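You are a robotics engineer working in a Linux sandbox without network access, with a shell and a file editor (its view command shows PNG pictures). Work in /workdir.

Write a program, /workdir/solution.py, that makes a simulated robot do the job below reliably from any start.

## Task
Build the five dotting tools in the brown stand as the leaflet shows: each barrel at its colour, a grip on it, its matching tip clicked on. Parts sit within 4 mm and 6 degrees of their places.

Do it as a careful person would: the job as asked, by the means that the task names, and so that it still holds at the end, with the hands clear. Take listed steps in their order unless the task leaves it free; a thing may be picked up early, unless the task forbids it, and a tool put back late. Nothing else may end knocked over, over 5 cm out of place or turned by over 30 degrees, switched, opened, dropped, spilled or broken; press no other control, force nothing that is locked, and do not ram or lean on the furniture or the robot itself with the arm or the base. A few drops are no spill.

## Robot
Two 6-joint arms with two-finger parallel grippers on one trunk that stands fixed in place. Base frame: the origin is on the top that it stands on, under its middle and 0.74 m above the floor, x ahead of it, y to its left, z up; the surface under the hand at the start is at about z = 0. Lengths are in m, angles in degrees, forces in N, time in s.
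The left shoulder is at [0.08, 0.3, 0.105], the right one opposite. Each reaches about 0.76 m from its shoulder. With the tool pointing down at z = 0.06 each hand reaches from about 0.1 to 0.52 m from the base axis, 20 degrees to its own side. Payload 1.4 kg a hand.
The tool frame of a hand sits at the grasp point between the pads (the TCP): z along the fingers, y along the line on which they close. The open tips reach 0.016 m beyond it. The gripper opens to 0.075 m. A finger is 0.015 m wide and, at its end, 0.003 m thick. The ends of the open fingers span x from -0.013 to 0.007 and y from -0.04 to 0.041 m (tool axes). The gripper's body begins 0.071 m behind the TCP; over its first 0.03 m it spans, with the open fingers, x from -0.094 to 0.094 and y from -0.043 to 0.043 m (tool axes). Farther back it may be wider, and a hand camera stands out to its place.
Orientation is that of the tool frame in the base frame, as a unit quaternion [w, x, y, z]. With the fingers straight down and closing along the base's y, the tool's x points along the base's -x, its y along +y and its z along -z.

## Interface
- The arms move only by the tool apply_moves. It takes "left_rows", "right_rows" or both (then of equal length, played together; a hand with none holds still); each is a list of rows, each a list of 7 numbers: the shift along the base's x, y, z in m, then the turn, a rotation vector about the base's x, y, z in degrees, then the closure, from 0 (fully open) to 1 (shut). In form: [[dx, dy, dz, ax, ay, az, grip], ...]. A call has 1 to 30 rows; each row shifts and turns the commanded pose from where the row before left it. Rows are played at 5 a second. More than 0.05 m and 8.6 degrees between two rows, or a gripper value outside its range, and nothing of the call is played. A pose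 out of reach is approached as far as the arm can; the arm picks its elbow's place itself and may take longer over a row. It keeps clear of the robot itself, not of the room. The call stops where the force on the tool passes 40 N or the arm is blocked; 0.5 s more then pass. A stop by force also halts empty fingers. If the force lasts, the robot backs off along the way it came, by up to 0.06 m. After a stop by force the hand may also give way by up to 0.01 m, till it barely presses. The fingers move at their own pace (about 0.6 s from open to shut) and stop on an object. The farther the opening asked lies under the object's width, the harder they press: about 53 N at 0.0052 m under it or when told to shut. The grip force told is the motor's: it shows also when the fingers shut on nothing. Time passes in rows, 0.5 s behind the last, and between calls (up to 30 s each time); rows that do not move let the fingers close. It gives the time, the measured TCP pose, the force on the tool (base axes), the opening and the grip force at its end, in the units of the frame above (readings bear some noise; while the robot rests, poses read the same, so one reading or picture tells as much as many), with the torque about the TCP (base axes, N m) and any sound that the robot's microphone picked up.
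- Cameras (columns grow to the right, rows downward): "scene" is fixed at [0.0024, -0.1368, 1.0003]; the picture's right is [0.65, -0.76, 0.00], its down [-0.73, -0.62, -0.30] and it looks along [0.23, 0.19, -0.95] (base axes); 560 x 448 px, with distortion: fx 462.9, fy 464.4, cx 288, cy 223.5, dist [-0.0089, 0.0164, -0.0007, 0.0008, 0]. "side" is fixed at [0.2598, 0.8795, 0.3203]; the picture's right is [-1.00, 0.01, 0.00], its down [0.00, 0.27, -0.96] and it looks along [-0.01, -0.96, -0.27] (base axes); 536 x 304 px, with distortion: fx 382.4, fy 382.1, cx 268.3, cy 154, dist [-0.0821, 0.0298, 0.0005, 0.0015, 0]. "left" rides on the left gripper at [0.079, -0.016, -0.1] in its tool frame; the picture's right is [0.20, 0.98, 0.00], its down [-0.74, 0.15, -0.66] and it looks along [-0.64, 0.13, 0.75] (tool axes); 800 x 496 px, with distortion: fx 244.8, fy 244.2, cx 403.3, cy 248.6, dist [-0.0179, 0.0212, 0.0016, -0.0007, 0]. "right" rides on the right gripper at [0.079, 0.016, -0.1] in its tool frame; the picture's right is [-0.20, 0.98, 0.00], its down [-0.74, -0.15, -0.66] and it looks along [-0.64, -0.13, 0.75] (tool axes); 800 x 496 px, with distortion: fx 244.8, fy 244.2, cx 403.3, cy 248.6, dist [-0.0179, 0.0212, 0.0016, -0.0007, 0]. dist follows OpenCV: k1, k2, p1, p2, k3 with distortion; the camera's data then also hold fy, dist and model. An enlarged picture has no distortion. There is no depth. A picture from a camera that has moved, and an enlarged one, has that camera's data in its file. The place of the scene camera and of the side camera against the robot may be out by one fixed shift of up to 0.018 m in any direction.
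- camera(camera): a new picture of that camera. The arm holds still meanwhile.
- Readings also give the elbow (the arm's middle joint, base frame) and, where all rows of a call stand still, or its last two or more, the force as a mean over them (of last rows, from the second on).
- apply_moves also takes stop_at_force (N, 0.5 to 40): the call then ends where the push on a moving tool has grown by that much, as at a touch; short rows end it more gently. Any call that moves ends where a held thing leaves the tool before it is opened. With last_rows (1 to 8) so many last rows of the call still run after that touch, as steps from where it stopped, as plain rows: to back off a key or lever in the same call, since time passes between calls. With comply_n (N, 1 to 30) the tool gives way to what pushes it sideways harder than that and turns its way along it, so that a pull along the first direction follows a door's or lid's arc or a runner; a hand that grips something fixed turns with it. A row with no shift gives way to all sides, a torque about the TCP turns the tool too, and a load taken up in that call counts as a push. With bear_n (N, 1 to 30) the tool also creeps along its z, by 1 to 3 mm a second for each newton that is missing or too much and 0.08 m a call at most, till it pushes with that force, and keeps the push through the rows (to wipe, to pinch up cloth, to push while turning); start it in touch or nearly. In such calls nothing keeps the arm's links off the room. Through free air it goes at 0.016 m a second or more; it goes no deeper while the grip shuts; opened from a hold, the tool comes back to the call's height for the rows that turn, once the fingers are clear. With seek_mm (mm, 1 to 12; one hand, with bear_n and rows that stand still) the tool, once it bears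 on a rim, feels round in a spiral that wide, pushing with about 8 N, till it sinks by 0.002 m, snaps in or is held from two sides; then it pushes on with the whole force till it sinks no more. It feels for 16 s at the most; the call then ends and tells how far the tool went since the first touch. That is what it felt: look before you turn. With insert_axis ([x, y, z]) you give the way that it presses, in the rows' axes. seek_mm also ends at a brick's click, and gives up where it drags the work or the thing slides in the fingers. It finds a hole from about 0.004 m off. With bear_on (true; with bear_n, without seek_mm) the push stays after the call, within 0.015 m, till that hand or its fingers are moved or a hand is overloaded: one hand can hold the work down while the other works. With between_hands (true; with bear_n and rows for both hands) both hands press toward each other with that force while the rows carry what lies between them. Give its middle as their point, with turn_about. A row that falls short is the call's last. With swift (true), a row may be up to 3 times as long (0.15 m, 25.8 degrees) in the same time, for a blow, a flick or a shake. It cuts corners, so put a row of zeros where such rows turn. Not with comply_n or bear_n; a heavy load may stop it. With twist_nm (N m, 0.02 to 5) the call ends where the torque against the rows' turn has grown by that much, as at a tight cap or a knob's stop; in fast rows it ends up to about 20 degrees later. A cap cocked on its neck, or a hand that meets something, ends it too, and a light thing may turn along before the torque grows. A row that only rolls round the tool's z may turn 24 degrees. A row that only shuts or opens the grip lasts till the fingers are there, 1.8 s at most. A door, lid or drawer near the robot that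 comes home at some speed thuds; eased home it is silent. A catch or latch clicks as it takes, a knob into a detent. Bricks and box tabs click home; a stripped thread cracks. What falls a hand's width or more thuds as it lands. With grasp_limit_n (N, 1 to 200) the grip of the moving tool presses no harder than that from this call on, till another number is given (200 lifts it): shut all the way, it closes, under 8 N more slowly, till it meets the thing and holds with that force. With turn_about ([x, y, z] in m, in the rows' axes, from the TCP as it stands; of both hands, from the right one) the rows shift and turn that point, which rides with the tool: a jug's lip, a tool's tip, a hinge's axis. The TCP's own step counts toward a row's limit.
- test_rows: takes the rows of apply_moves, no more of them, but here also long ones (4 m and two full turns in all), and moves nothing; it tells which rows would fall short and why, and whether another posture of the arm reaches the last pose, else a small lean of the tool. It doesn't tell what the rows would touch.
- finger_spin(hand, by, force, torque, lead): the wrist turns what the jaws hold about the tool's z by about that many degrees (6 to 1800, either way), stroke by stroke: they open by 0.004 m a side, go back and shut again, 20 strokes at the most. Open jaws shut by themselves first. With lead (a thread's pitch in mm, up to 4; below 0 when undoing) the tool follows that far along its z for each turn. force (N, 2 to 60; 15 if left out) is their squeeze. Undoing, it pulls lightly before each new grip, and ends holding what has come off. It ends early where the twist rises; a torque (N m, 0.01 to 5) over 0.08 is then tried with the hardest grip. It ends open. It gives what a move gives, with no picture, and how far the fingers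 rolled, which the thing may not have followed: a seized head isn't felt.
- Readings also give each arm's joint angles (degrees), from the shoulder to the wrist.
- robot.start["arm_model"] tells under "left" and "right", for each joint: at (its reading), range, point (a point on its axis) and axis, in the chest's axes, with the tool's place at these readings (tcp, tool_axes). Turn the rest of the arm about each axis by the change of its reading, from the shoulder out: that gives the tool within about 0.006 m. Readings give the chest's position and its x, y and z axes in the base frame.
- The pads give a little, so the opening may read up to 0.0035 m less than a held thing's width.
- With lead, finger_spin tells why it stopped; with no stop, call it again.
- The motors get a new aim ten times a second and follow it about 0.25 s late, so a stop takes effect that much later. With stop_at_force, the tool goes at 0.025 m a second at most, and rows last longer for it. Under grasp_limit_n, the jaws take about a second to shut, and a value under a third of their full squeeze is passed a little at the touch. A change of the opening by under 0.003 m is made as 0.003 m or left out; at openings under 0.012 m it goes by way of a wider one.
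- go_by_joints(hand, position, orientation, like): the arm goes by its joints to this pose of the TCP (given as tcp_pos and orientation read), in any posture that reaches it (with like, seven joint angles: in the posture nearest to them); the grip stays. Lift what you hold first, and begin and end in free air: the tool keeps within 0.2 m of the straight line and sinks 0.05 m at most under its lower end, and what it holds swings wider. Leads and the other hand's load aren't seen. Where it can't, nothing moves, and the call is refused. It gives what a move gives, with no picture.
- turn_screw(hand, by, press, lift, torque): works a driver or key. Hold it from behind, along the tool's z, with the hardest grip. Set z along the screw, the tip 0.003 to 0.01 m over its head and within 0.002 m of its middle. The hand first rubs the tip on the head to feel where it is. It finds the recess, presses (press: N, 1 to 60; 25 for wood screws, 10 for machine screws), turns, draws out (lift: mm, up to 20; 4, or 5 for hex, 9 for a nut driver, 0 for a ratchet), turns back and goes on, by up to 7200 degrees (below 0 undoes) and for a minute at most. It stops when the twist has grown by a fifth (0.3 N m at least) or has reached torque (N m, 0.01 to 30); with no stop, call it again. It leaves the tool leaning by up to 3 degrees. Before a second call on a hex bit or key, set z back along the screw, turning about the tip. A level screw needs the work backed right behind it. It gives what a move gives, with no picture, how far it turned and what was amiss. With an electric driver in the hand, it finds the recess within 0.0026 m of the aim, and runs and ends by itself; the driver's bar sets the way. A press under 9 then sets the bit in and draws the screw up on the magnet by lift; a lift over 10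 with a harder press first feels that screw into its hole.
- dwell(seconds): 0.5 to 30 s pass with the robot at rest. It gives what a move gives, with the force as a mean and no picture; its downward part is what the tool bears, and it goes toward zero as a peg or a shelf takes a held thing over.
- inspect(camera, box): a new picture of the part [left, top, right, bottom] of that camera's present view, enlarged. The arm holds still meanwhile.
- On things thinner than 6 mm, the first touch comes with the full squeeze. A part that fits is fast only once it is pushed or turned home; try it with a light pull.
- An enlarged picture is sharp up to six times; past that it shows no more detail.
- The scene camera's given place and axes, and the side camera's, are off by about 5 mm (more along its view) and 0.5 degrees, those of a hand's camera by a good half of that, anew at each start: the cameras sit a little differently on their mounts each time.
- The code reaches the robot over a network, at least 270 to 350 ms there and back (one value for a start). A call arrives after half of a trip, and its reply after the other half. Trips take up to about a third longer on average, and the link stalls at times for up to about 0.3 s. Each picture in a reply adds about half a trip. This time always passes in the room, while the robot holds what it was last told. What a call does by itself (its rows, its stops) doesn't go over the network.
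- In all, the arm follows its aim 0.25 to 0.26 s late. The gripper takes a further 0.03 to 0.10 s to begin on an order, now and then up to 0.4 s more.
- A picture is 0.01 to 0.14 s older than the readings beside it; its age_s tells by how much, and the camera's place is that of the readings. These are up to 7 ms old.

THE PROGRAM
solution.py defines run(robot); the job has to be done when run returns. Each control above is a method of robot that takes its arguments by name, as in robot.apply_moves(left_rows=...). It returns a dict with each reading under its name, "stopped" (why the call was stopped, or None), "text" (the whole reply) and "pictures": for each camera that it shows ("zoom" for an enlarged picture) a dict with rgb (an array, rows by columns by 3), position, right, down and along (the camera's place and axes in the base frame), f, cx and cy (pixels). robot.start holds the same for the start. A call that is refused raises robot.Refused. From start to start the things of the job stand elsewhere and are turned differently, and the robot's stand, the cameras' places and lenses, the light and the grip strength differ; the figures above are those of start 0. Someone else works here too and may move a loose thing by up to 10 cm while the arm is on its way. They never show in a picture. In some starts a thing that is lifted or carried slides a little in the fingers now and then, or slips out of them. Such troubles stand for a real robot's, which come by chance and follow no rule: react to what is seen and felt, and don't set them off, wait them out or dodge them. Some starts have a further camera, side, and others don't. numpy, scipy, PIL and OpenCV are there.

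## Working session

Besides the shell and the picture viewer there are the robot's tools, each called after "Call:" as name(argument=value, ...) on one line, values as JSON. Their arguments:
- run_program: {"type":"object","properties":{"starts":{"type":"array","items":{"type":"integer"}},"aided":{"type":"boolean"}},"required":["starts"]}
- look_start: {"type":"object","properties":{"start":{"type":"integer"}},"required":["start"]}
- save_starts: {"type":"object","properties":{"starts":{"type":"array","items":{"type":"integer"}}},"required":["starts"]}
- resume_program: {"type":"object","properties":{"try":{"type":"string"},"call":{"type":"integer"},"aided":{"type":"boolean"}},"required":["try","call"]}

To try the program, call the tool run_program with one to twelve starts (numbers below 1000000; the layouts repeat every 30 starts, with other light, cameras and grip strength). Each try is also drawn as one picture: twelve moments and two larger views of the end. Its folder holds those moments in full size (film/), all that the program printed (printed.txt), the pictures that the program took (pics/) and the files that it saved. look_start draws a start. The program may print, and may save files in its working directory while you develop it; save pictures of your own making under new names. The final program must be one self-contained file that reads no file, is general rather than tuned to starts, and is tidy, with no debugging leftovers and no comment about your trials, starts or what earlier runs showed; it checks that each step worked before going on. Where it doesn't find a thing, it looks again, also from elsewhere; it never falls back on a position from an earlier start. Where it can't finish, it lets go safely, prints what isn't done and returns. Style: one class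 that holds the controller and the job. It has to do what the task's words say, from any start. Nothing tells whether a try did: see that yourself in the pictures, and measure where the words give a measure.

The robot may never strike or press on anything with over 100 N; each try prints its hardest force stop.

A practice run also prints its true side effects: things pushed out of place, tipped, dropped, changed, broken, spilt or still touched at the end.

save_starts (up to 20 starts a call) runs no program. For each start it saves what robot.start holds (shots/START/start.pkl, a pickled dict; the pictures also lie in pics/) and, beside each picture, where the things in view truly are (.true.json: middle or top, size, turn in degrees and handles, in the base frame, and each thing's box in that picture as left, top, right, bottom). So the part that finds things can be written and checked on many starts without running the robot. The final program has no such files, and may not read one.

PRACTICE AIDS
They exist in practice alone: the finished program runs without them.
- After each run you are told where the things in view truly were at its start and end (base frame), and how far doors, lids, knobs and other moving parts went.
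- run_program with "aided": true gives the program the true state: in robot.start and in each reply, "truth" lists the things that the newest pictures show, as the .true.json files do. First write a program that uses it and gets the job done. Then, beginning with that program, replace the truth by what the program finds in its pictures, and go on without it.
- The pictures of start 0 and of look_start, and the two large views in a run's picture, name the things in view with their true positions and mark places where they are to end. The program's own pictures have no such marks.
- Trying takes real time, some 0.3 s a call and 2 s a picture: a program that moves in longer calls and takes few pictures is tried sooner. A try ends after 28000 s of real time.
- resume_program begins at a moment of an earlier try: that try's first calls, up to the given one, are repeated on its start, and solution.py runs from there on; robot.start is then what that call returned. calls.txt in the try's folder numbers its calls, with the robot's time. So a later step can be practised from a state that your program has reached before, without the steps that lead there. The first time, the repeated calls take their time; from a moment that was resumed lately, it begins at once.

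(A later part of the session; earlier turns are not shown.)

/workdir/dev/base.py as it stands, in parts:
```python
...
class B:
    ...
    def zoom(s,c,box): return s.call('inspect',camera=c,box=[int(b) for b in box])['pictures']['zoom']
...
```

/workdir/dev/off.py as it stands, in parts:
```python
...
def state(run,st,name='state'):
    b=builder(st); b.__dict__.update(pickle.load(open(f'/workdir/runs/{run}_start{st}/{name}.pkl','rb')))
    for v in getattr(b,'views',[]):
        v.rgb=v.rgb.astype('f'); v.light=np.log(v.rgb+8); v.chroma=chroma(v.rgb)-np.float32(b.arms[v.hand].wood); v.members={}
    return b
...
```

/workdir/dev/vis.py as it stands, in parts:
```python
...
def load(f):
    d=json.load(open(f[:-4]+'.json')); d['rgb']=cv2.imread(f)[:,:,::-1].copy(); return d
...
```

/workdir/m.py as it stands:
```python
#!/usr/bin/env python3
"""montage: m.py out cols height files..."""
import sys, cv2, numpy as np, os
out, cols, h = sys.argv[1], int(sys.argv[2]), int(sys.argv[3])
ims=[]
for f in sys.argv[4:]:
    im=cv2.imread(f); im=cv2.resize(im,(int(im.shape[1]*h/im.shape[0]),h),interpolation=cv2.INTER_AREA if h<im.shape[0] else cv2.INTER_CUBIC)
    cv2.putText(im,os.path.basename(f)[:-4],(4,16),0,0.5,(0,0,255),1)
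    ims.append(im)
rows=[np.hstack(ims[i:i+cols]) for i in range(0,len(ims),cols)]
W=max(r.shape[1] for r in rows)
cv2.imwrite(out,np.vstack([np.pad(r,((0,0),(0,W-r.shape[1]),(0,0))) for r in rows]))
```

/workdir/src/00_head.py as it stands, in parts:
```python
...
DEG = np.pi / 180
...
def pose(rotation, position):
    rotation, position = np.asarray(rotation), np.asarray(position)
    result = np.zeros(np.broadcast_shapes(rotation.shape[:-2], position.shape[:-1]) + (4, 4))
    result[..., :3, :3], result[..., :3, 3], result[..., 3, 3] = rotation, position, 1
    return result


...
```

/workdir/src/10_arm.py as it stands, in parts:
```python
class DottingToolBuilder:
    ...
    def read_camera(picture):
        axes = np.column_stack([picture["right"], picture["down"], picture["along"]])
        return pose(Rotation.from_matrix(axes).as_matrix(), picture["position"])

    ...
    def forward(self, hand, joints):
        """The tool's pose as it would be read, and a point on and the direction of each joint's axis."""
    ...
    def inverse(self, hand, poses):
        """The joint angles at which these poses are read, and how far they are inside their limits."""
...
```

```bash
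cd /workdir && sed -n '/TAKE right green tip/,/TAKE left red/p' runs/014_start0/notes.txt | cut -c1-420; sed -n '/TAKE right red tip/,$p' runs/014_start0/notes.txt | cut -c1-250 | head -20; grep '>>' runs/014_start0/notes.txt | cut -c1-90
```

```text
TAKE right green tip [ 227.2  -336.28   15.24] [ 0.25  0.94 -0.25] cost 0.53 grasp pitch 72
  #113 t=177.1 r n=15 d=[ -85.8 -389.   -96.8] w=[-57.9  31.3  14. ] g=0.65  p [ 229.5 -330.9   80.8] F [1.4, 2.1, 0.0] o 0.0259 0.1  
    fit24 pics [114] ['tip'] support [[0.99]] [ 2.81 -0.98  0.88] [ 1.75 -0.67 -2.03] 0.1s
    fit25 pics [114] ['tip'] support [[0.99]] [-0.   -0.02  0.01] [ 0.18 -0.05  0.03] 0.1s
  #115 t=180.1 r n=3 d=[  3.2  -3.1 -34.2] w=[ 2.  -0.1 -1.9] g=0.65 {'stop_at_force': 10} p [ 232.1 -335.5   47.5] F [-0.1, 0.0, 1.0] o 0.0259 0.1  
    fit26 pics [116] ['tip'] support [[1.0]] [-0.14  0.29 -0.22] [ 1.22 -0.38 -0.09] 0.1s
    fit27 pics [116] ['tip'] support [[1.0]] [ 0.   -0.01 -0.04] [ 0.1  -0.03  0.01] 0.1s
  #117 t=182.5 r n=2 d=[  0.6   1.7 -18.9] w=[ 1.7 -0.4 -0.2] g=0.65 {'stop_at_force': 10} p [ 233.7 -334.5   28.9] F [-0.5, -0.3, 0.7] o 0.0259 0.1  
  #118 t=183.6 r n=1 d=[-1.   0.7 -0.3] w=[ 0.  -0.3 -0.2] g=0.65 {'stop_at_force': 10} p [ 232.6 -333.7   28.7] F [1.4, 0.5, 0.6] o 0.0258 0.0  
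  #119 t=184.8 r n=1 d=[0. 0. 0.] w=[0. 0. 0.] g=1.00  p [ 232.2 -333.6   28.8] F [1.2, 0.1, 0.7] o 0.0127 53.1  {'left_mean force': [0.3, -0.02, -0.05], 'right_mean force': [0.2, -0.34, 1.17]}
  #120 t=186.5 r n=4 d=[-0.6 -0.2 55.3] w=[ 0. -0.  0.] g=1.00  p [ 231.7 -333.8   81.9] F [0.5, -0.9, -2.2] o 0.0127 52.5  
    fit28 pics [121] ['tip'] support [[0.92]] [1.29 0.75 1.52] [-2.05  0.51  0.32] 0.1s
  in hand vs plan [23.   -0.92 -1.12] [  -3.08   -0.48 -179.81]
  #122 t=192.6 r n=21 d=[ 75.8 386.3  87.8] w=[ 79.7 -72.2  15. ] g=1.00  p [307.8  52.3 170.6] F [1.4, 0.3, 0.9] o 0.0127 52.8  
  #123 t=194.1 l n=3 d=[33.  -0.7 -6.2] w=[ 2.1  1.3 -8.5] g=0.00  p [316.6 127.  184.3] F [-1.5, -0.1, -1.8] o 0.075 0.1  
  #124 t=195.2 r n=1 d=[ -0.1   0.2 -10.8] w=[-0.3  0.2 -0.1] g=1.00  p [307.1  52.7 160.3] F [0.5, -0.7, 1.2] o 0.0127 53.0  
    fit29 pics [125, 126] ['tip', 'barrel'] support [[0.85, 1.0], [0.96, 1.0]] [-0.52  0.59  0.91] [-0.11 -0.05 -0.04] | [0.62 1.33 0.26] [ 0.09 -0.34  0.05] | [0.82 0.14 0.41] [ 0.    0.01 -0.  ] 0.3s
  >> off [ 1.46 -0.36 18.46] tilt [0.24 0.13] seat [316.95  58.12 122.78] [0.54 0.17] sup [[0.85, 1.0], [0.96, 1.0]] sd [0.35 0.31 0.13]
  #127 t=197.8 r n=1 d=[ 1.  -1.1 -8.5] w=[0.1 0.3 0. ] g=1.00  p [307.9  51.5 152.8] F [-0.1, 0.3, 1.9] o 0.0127 53.2  
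    fit30 pics [128, 129] ['tip', 'barrel'] support [[0.76, 1.0], [0.96, 1.0]] [ 0.78 -0.6   0.96] [-0.1  -0.05  0.01] | [-0.04 -0.24 -0.2 ] [-0.21  0.08 -0.02] | [ 2.37 -1.07  0.34] [ 0.01  0.01 -0.  ] 0.3s
  >> off [ 1.99  0.37 10.88] tilt [ 0.05 -0.06] seat [318.5   56.89 122.71] [0.54 0.16] sup [[0.76, 1.0], [0.96, 1.0]] sd [0.32 0.28 0.12]
  #130 t=200.3 r n=1 d=[ 1.8 -1.  -0.9] w=[ 0.1 -0.  -0. ] g=1.00  p [309.7  51.  151. ] F [-1.5, 0.6, 0.1] o 0.0127 53.3  
    fit31 pics [131, 132] ['tip', 'barrel'] support [[0.61, 0.81], [0.97, 1.0]] [ 0.36 -0.9   0.83] [ 0.02 -0.08 -0.04] | [-0.49 -0.37 -0.27] [ 0.09 -0.16  0.02] | [ 1.96 -1.67  0.07] [-0.08 -0.05  0.  ] 0.3s
  >> off [ 0.3  -0.41  9.09] tilt [-0.08  0.1 ] seat [317.98  56.45 122.44] [0.48 0.25] sup [[0.61, 0.81], [0.97, 1.0]] sd [0.38 0.33 0.18]
  #133 t=203.4 r n=4 d=[ -0.   -0.4 -13.2] w=[-0.1  0.   0. ] g=1.00 {'stop_at_force': 8} p [312.3  53.4 147.6] F [-1.4, -1.0, 3.1] o 0.0127 53.5  
    fit32 pics [134, 135] ['tip', 'barrel'] support [[0.63, 0.59], [0.9, 0.01]] [ 0.37 -0.41  0.33] [-0.03 -0.04 -0.  ] | [0.54 0.32 0.41] [ 0.17  0.03 -0.03] | [ 1.79 -0.89 -2.17] [ 0.01 -0.01 -0.  ] 0.3s
  >> off [-0.77 -4.59  8.85] tilt [-0.39  2.28] seat [317.88  57.06 120.2 ] [0.52 0.15] sup [[0.63, 0.59], [0.9, 0.01]] sd [0.52 0.44 0.33]
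  #136 t=206.7 r n=5 d=[0. 0. 0.] w=[0. 0. 0.] g=1.00 {'bear_n': 25, 'insert_axis': [0, 0, -1]} p [316.8  60.4 142.1] F [-1.9, -4.5, 7.2] o 0.0127 53.0  {'left_mean force': [-0.54, 0.04, -0.29], 'right_mean force': [-2.65, -2.97, 7.36]}
    fit33 pics [137, 138] ['tip', 'barrel'] support [[0.71, 0.21], [0.86, 0.0]] [ 0.11  0.01 -0.7 ] [0.05 0.09 0.04] | [0.38 0.6  0.24] [ 0.32 -0.24  0.01] | [-0.8   0.82 -0.19] [ 0.01  0.02 -0.  ] 0.3s
  >> off [ -2.64 -15.15   3.19] tilt [-0.97  8.36] seat [315.33  58.77 122.18] [0.54 0.15] sup [[0.71, 0.21], [0.86, 0.0]] sd [0.65 0.63 0.54]
  #139 t=209.6 r n=1 d=[0. 0. 0.] w=[0. 0. 0.] g=0.65  p [311.   51.9 112.4] F [-0.2, 0.6, 0.9] o 0.0258 0.1  {'left_mean force': [-0.52, 0.1, -0.14], 'right_mean force': [-0.65, -0.85, 2.92]}
  #140 t=211.2 r n=4 d=[-0.5 -0.7 55.6] w=[ 0. -0.  0.] g=0.65  p [309.8  49.4 162.3] F [-0.5, -2.3, -2.6] o 0.0258 0.0  
    fit34 pics [141, 142] ['tip', 'barrel'] support [[1.0, 0.23], [0.87, 0.0]] [0.08 0.55 1.16] [-0.13 -0.05  0.03] | [-3.57 -4.28  2.94] [ 2.66 -2.14 -0.07] | [ 0.63  0.08 -0.1 ] [ 0. -0. -0.] 0.3s
  >> off [-1.11 -9.2   5.99] tilt [-1.04 11.72] seat [316.73  58.05 122.27] [0.53 0.16] sup [[1.0, 0.23], [0.87, 0.0]] sd [0.3  0.27 0.11]
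TAKE left red barrel [315.18 322.48  21.82] [ 1.   -0.   -0.01] cost 1.28 grasp pitch 78
TAKE right red tip [ 228.55 -258.19   15.29] [-0.25 -0.94 -0.22] cost 0.67 grasp pitch 72
  #238 t=335.6 r n=24 d=[ -88.  -419.1  -97.5] w=[  27.6   78.2 -145.6] g=0.65  p [ 232.  -267.6   81. ] F [1.0, -1.3, 1.2] o 0.0259 0.1  
    fit67 pics [239] ['tip'] support [[1.0]] [-1.14  1.14 -1.27] [-0.31  0.1   3.61] 0.1s
    fit68 pics [239] ['tip'] support [[1.0]] [-0.03 -0.   -0.3 ] [-0.09  0.02 -0.02] 0.1s
  #240 t=338.7 r n=3 d=[  0.7   1.8 -37.9] w=[-0.2 -0.2  3.2] g=0.65 {'stop_at_force': 10} p [ 231.8 -264.8   43.9] F [0.1, -0.2, -0.4] o 0.0259 0.1  
    fit69 pics [241] ['tip'] support [[1.0]] [ 0.1   1.39 -0.06] [-0.53  0.1   0.66] 0.1s
    fit70 pics [241] ['tip'] support [[1.0]] [-0.    0.02 -0.06] [-0.26  0.05  0.02] 0.1s
  #242 t=341.0 r n=2 d=[  1.4   0.5 -18.8] w=[-1.2  0.4  1.2] g=0.65 {'stop_at_force': 10} p [ 233.1 -264.9   25.4] F [-0.4, -0.5, 1.0] o 0.0259 0.0  
  #243 t=342.1 r n=1 d=[ 0.1  0.6 -0.3] w=[-0.   0.2 -0.1] g=0.65 {'stop_at_force': 10} p [ 233.1 -264.4   25. ] F [-1.0, -0.2, 0.1] o 0.0259 0.0  
  #244 t=343.4 r n=1 d=[0. 0. 0.] w=[0. 0. 0.] g=1.00  p [ 232.8 -263.6   24.9] F [-0.1, 0.2, -0.5] o 0.0127 53.1  {'left_mean force': [0.46, 0.12, -0.16], 'right_mean force': [-1.13, 0.24, 0.4]}
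  #245 t=345.0 r n=4 d=[-0.6  0.3 55.4] w=[-0. -0. -0.] g=1.00  p [ 233.4 -263.6   80. ] F [0.1, 0.3, -1.3] o 0.0127 52.8  
    fit71 pics [246] ['tip'] support [[1.0]] [ 0.98 -0.25  0.09] [ 0.25 -0.19 -0.04] 0.1s
  in hand vs plan [23.65  0.97 -0.67] [  0.59  -0.02 179.85]
  #247 t=349.5 r n=27 d=[ 81.2 410.7  90.8] w=[ -55.8 -101.3  114.4] g=1.00  p [ 343.5 -191.2  136.5] F [1.1, 0.1, 1.5] o 0.0 41.1 stopped in row 13 (right hand): the held thing left the tool; the commanded pose is now the measured one {'heard': 'thu
Traceback (most recent call last):
  File "solution.py", line 1409, in run
    b.build_in(kind,colour)
    ~~~~~~~~~~^^^^^^^^^^^^^
  File "solution.py", line 1346, in build_in
    self.seat_part(plan.hand, colour)
```

```bash
cd /workdir/runs/014_start0 && python3 - <<'E'
import json
L=[json.loads(l) for l in open('log.jsonl')]
for i in (129,132,135,138):
    r=L[i]['r']; print(i+1,L[i]['call'],{k:v for k,v in r.items() if k.startswith('right') or k in('heard','stopped')}); 
print(L[135]['r'].get('text','')[-600:])
print(L[246]['r'].keys(), L[246]['r'].get('heard'))
E
sed -n 130,140p calls.txt | cut -c1-200; ../../m.py ../../v/a.png 1 380 fit031.jpg fit032.jpg fit033.jpg fit034.jpg
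```

```text
130 200.3 s apply_moves
131 200.7 s inspect
132 201.2 s inspect
133 203.4 s apply_moves
134 203.8 s inspect
135 204.3 s inspect
136 206.7 s apply_moves
137 207.1 s inspect
138 207.7 s inspect
139 209.6 s apply_moves
140 211.2 s apply_movesTraceback (most recent call last):
  File "<stdin>", line 2, in <module>
FileNotFoundError: [Errno 2] No such file or directory: 'log.jsonl'
```

View /workdir/v/a.png

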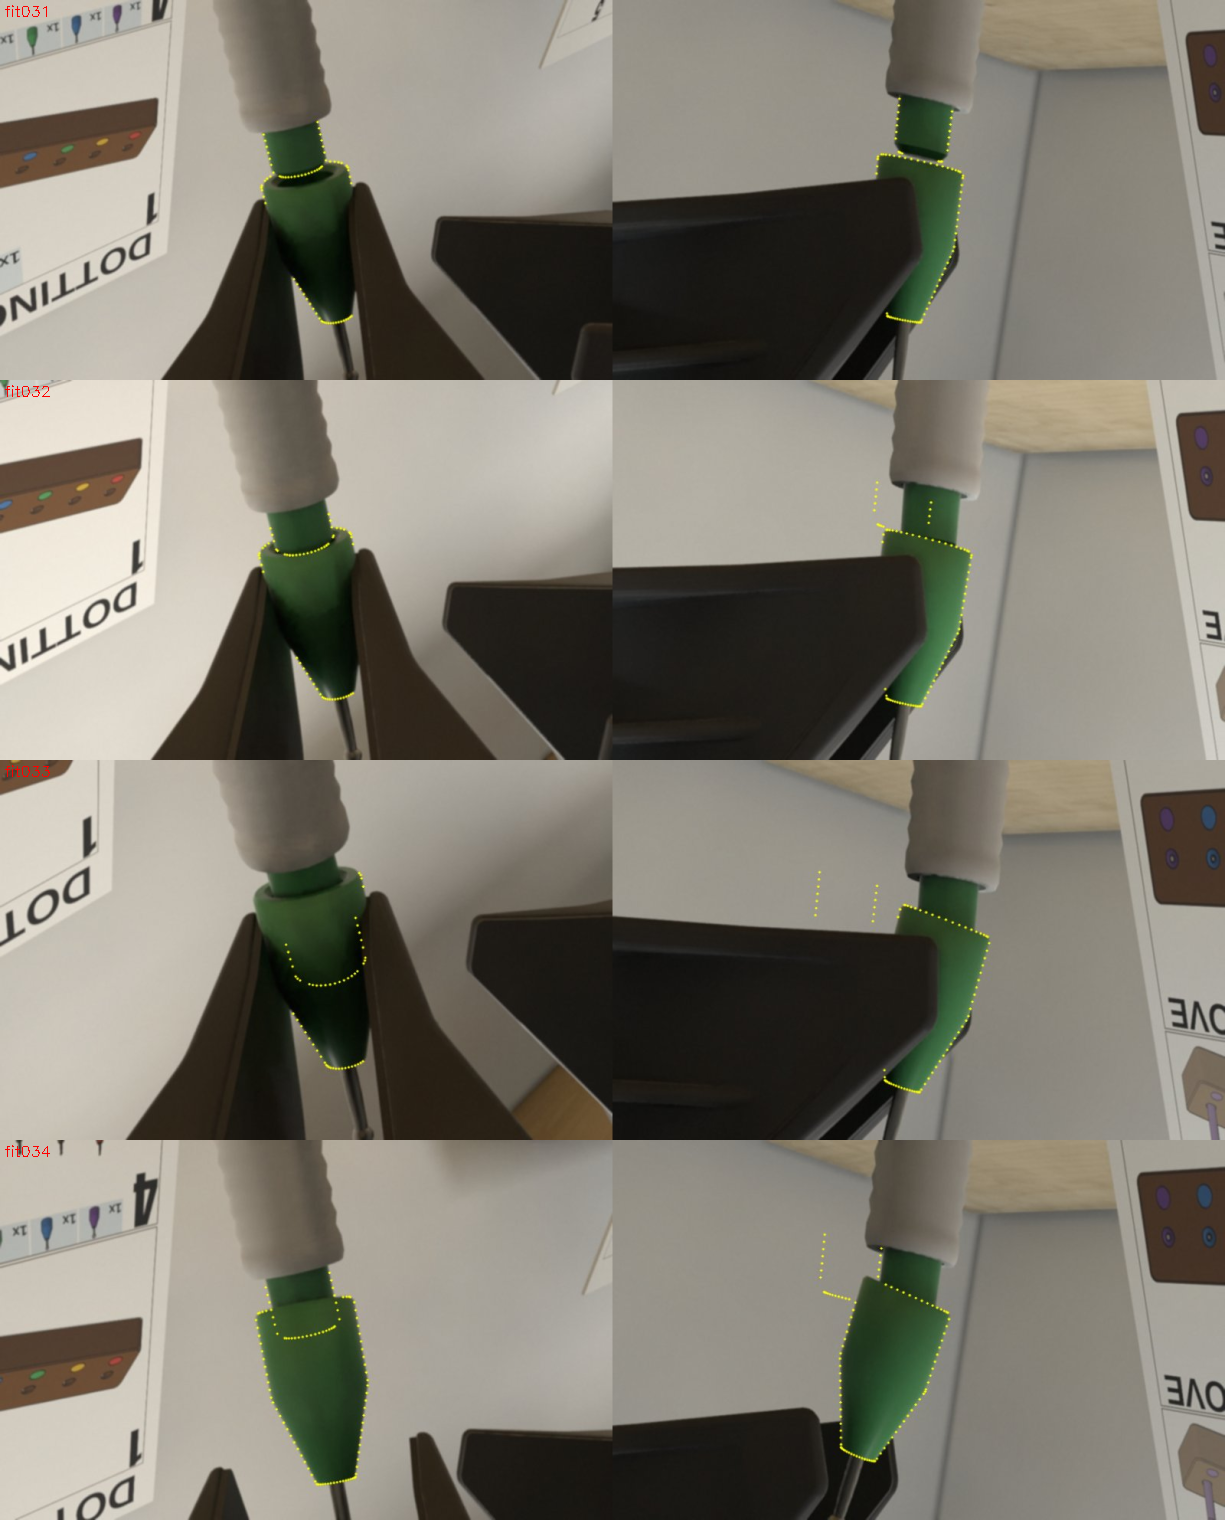

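```bash
cd /workdir/dev && ls ../runs/014_start0/pics | sed -n '1,6p;70,100p' | tr '\n' ' '; cat > s1.py <<'E'
from off import *
b=state('014',0); h='right'; arm=b.arms[h]
fs=sorted(glob.glob('/workdir/runs/014_start0/pics/*zoom.json'))
for f in fs:
    d=json.load(open(f)); T=b.read_camera(d)@np.linalg.inv(arm.read_mount)
    if np.linalg.norm(T[:3,3]-(.312,.054,.148))<.012: print(f[-20:],T[:3,3]*1000,b.inverse(h,T)[0][0]/DEG); 
    if np.linalg.norm(T[:3,3]-(.3097,.051,.151))<.001: T0=T
    if np.linalg.norm(T[:3,3]-(.3168,.0604,.1421))<.001: T1=T
Tc=pose(T0[:3,:3],(.311,.0519,.1124)); qc=b.inverse(h,Tc)[0][0]; q1=b.inverse(h,T1)[0][0]
t,P,A=b.forward(h,q1); tau=(np.cross(t[0,:3,3]-P[0],[-2.65,-2.97,7.36])*A[0]).sum(1)
print('defl',(q1-qc)/DEG,'tau',tau,'deg/Nm',(q1-qc)/DEG/tau)
print(P[0],A[0],t[0])
E
python3 s1.py
```

```text
000_left.json 000_left.png 000_right.json 000_right.png 000_scene.json 000_scene.png 081_zoom.png 082_zoom.json 082_zoom.png 084_zoom.json 084_zoom.png 085_zoom.json 085_zoom.png 087_zoom.json 087_zoom.png 089_zoom.json 089_zoom.png 091_zoom.json 091_zoom.png 092_zoom.json 092_zoom.png 096_zoom.json 096_zoom.png 097_zoom.json 097_zoom.png 101_zoom.json 101_zoom.png 103_zoom.json 103_zoom.png 109_zoom.json 109_zoom.png 116_zoom.json 116_zoom.png 117_zoom.json 117_zoom.png 120_zoom.json 120_zoom.png 0/pics/074_zoom.json [308.14  62.76 151.02] [ 73.38  74.44  13.77 154.99 153.48 130.3 ]
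0/pics/077_zoom.json [308.83  62.82 141.62] [ 73.4   75.77  13.77 155.17 153.77 131.51]
0/pics/081_zoom.json [310.74  62.67 142.59] [ 73.17  75.62  13.77 154.89 153.95 130.7 ]
0/pics/084_zoom.json [310.64  63.48 142.81] [ 73.22  75.65  13.77 154.99 153.96 130.81]
0/pics/087_zoom.json [310.26  63.61 141.36] [ 73.2   75.52  13.77 154.1  153.78 129.94]
0/pics/154_zoom.json [309.07  51.36 152.26] [ 56.15  -8.06 137.03 -23.34  95.26   5.64]
0/pics/157_zoom.json [310.79  50.88 150.55] [ 55.81  -7.74 137.15 -23.75  94.96   5.62]
0/pics/160_zoom.json [313.56  53.24 147.19] [ 55.62  -6.41 139.09 -29.26  94.78   5.62]
0/pics/163_zoom.json [317.95  60.44 141.68] [ 55.69  -2.32 142.92 -42.79  94.83   5.68]Traceback (most recent call last):
  File "/workdir/dev/s1.py", line 9, in <module>
    Tc=pose(T0[:3,:3],(.311,.0519,.1124)); qc=b.inverse(h,Tc)[0][0]; q1=b.inverse(h,T1)[0][0]
            ^^
NameError: name 'T0' is not defined. Did you mean: 'T'?
```

```bash
cd /workdir/dev && sed -i "s/    if np.linalg.norm(T\[:3,3\]-(.3097.*/    if '157_' in f: T0=T/; s/    if np.linalg.norm(T\[:3,3\]-(.3168.*/    if '163_' in f: T1=T/; s/Tc=pose(T0\[:3,:3\],(.311,.0519,.1124))/Tc=pose(T0[:3,:3],(.312,.0519,.112))/" s1.py && python3 s1.py | tail -20; python3 -c "
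import pickle; s=pickle.load(open('/workdir/shots/0/start.pkl','rb')); print(s['arm_model']['right'])"
```

```text
0/pics/087_zoom.json [310.26  63.61 141.36] [ 73.2   75.52  13.77 154.1  153.78 129.94]
0/pics/154_zoom.json [309.07  51.36 152.26] [ 56.15  -8.06 137.03 -23.34  95.26   5.64]
0/pics/157_zoom.json [310.79  50.88 150.55] [ 55.81  -7.74 137.15 -23.75  94.96   5.62]
0/pics/160_zoom.json [313.56  53.24 147.19] [ 55.62  -6.41 139.09 -29.26  94.78   5.62]
0/pics/163_zoom.json [317.95  60.44 141.68] [ 55.69  -2.32 142.92 -42.79  94.83   5.68]
defl [-0.04 -0.27  0.62 -8.21 -0.05  0.08] tau [ 0.19 -3.26 -2.3  -1.41 -0.04  0.03] deg/Nm [-0.21  0.08 -0.27  5.83  1.23  2.36]
[[ 0.06 -0.3   0.06]
 [ 0.07 -0.28  0.11]
 [ 0.07 -0.29  0.37]
 [ 0.18 -0.13  0.22]
 [ 0.22 -0.06  0.25]
 [ 0.24 -0.04  0.2 ]] [[ 0.    0.    1.  ]
 [-0.83  0.56  0.  ]
 [-0.83  0.56  0.  ]
 [-0.83  0.56  0.  ]
 [-0.08 -0.11 -0.99]
 [ 0.63  0.77 -0.14]] [[-0.15 -0.76  0.63  0.32]
 [-0.05  0.64  0.77  0.06]
 [-0.99  0.09 -0.14  0.14]
 [ 0.    0.    0.    1.  ]]
{'at': [0.26, 24.93, 0.0, 72.74, 82.24, 89.85, 0.38], 'range': [[-148.0, 173.0], [-88.0, 118.0], [0.0, 0.0], [2.0, 175.0], [-88.0, 88.0], [2.0, 178.0], [-118.0, 118.0]], 'point': [[0.06, -0.3, -0.0409], [0.08, -0.2999, 0.0], [0.08, -0.2999, 0.0], [0.1913, -0.2994, 0.2394], [0.4421, -0.2983, 0.2662], [0.4817, -0.2981, 0.1923], [0.4423, -0.2982, 0.1569]], 'axis': [[0.0, 0.0, 1.0], [-0.0045, 1.0, 0.0], [0.0, 0.0, 0.0], [-0.0045, 1.0, 0.0], [-0.0045, 1.0, 0.0], [-1.0, -0.0045, -0.0016], [0.0016, 0.0026, -1.0]], 'slides': [False, False, False, False, False, False, False], 'tcp': [0.3985, -0.2978, 0.0258], 'tool_axes': [[-1.0, 0.0021, -0.0016], [0.0021, 1.0, 0.0026], [0.0016, 0.0026, -1.0]]}
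```

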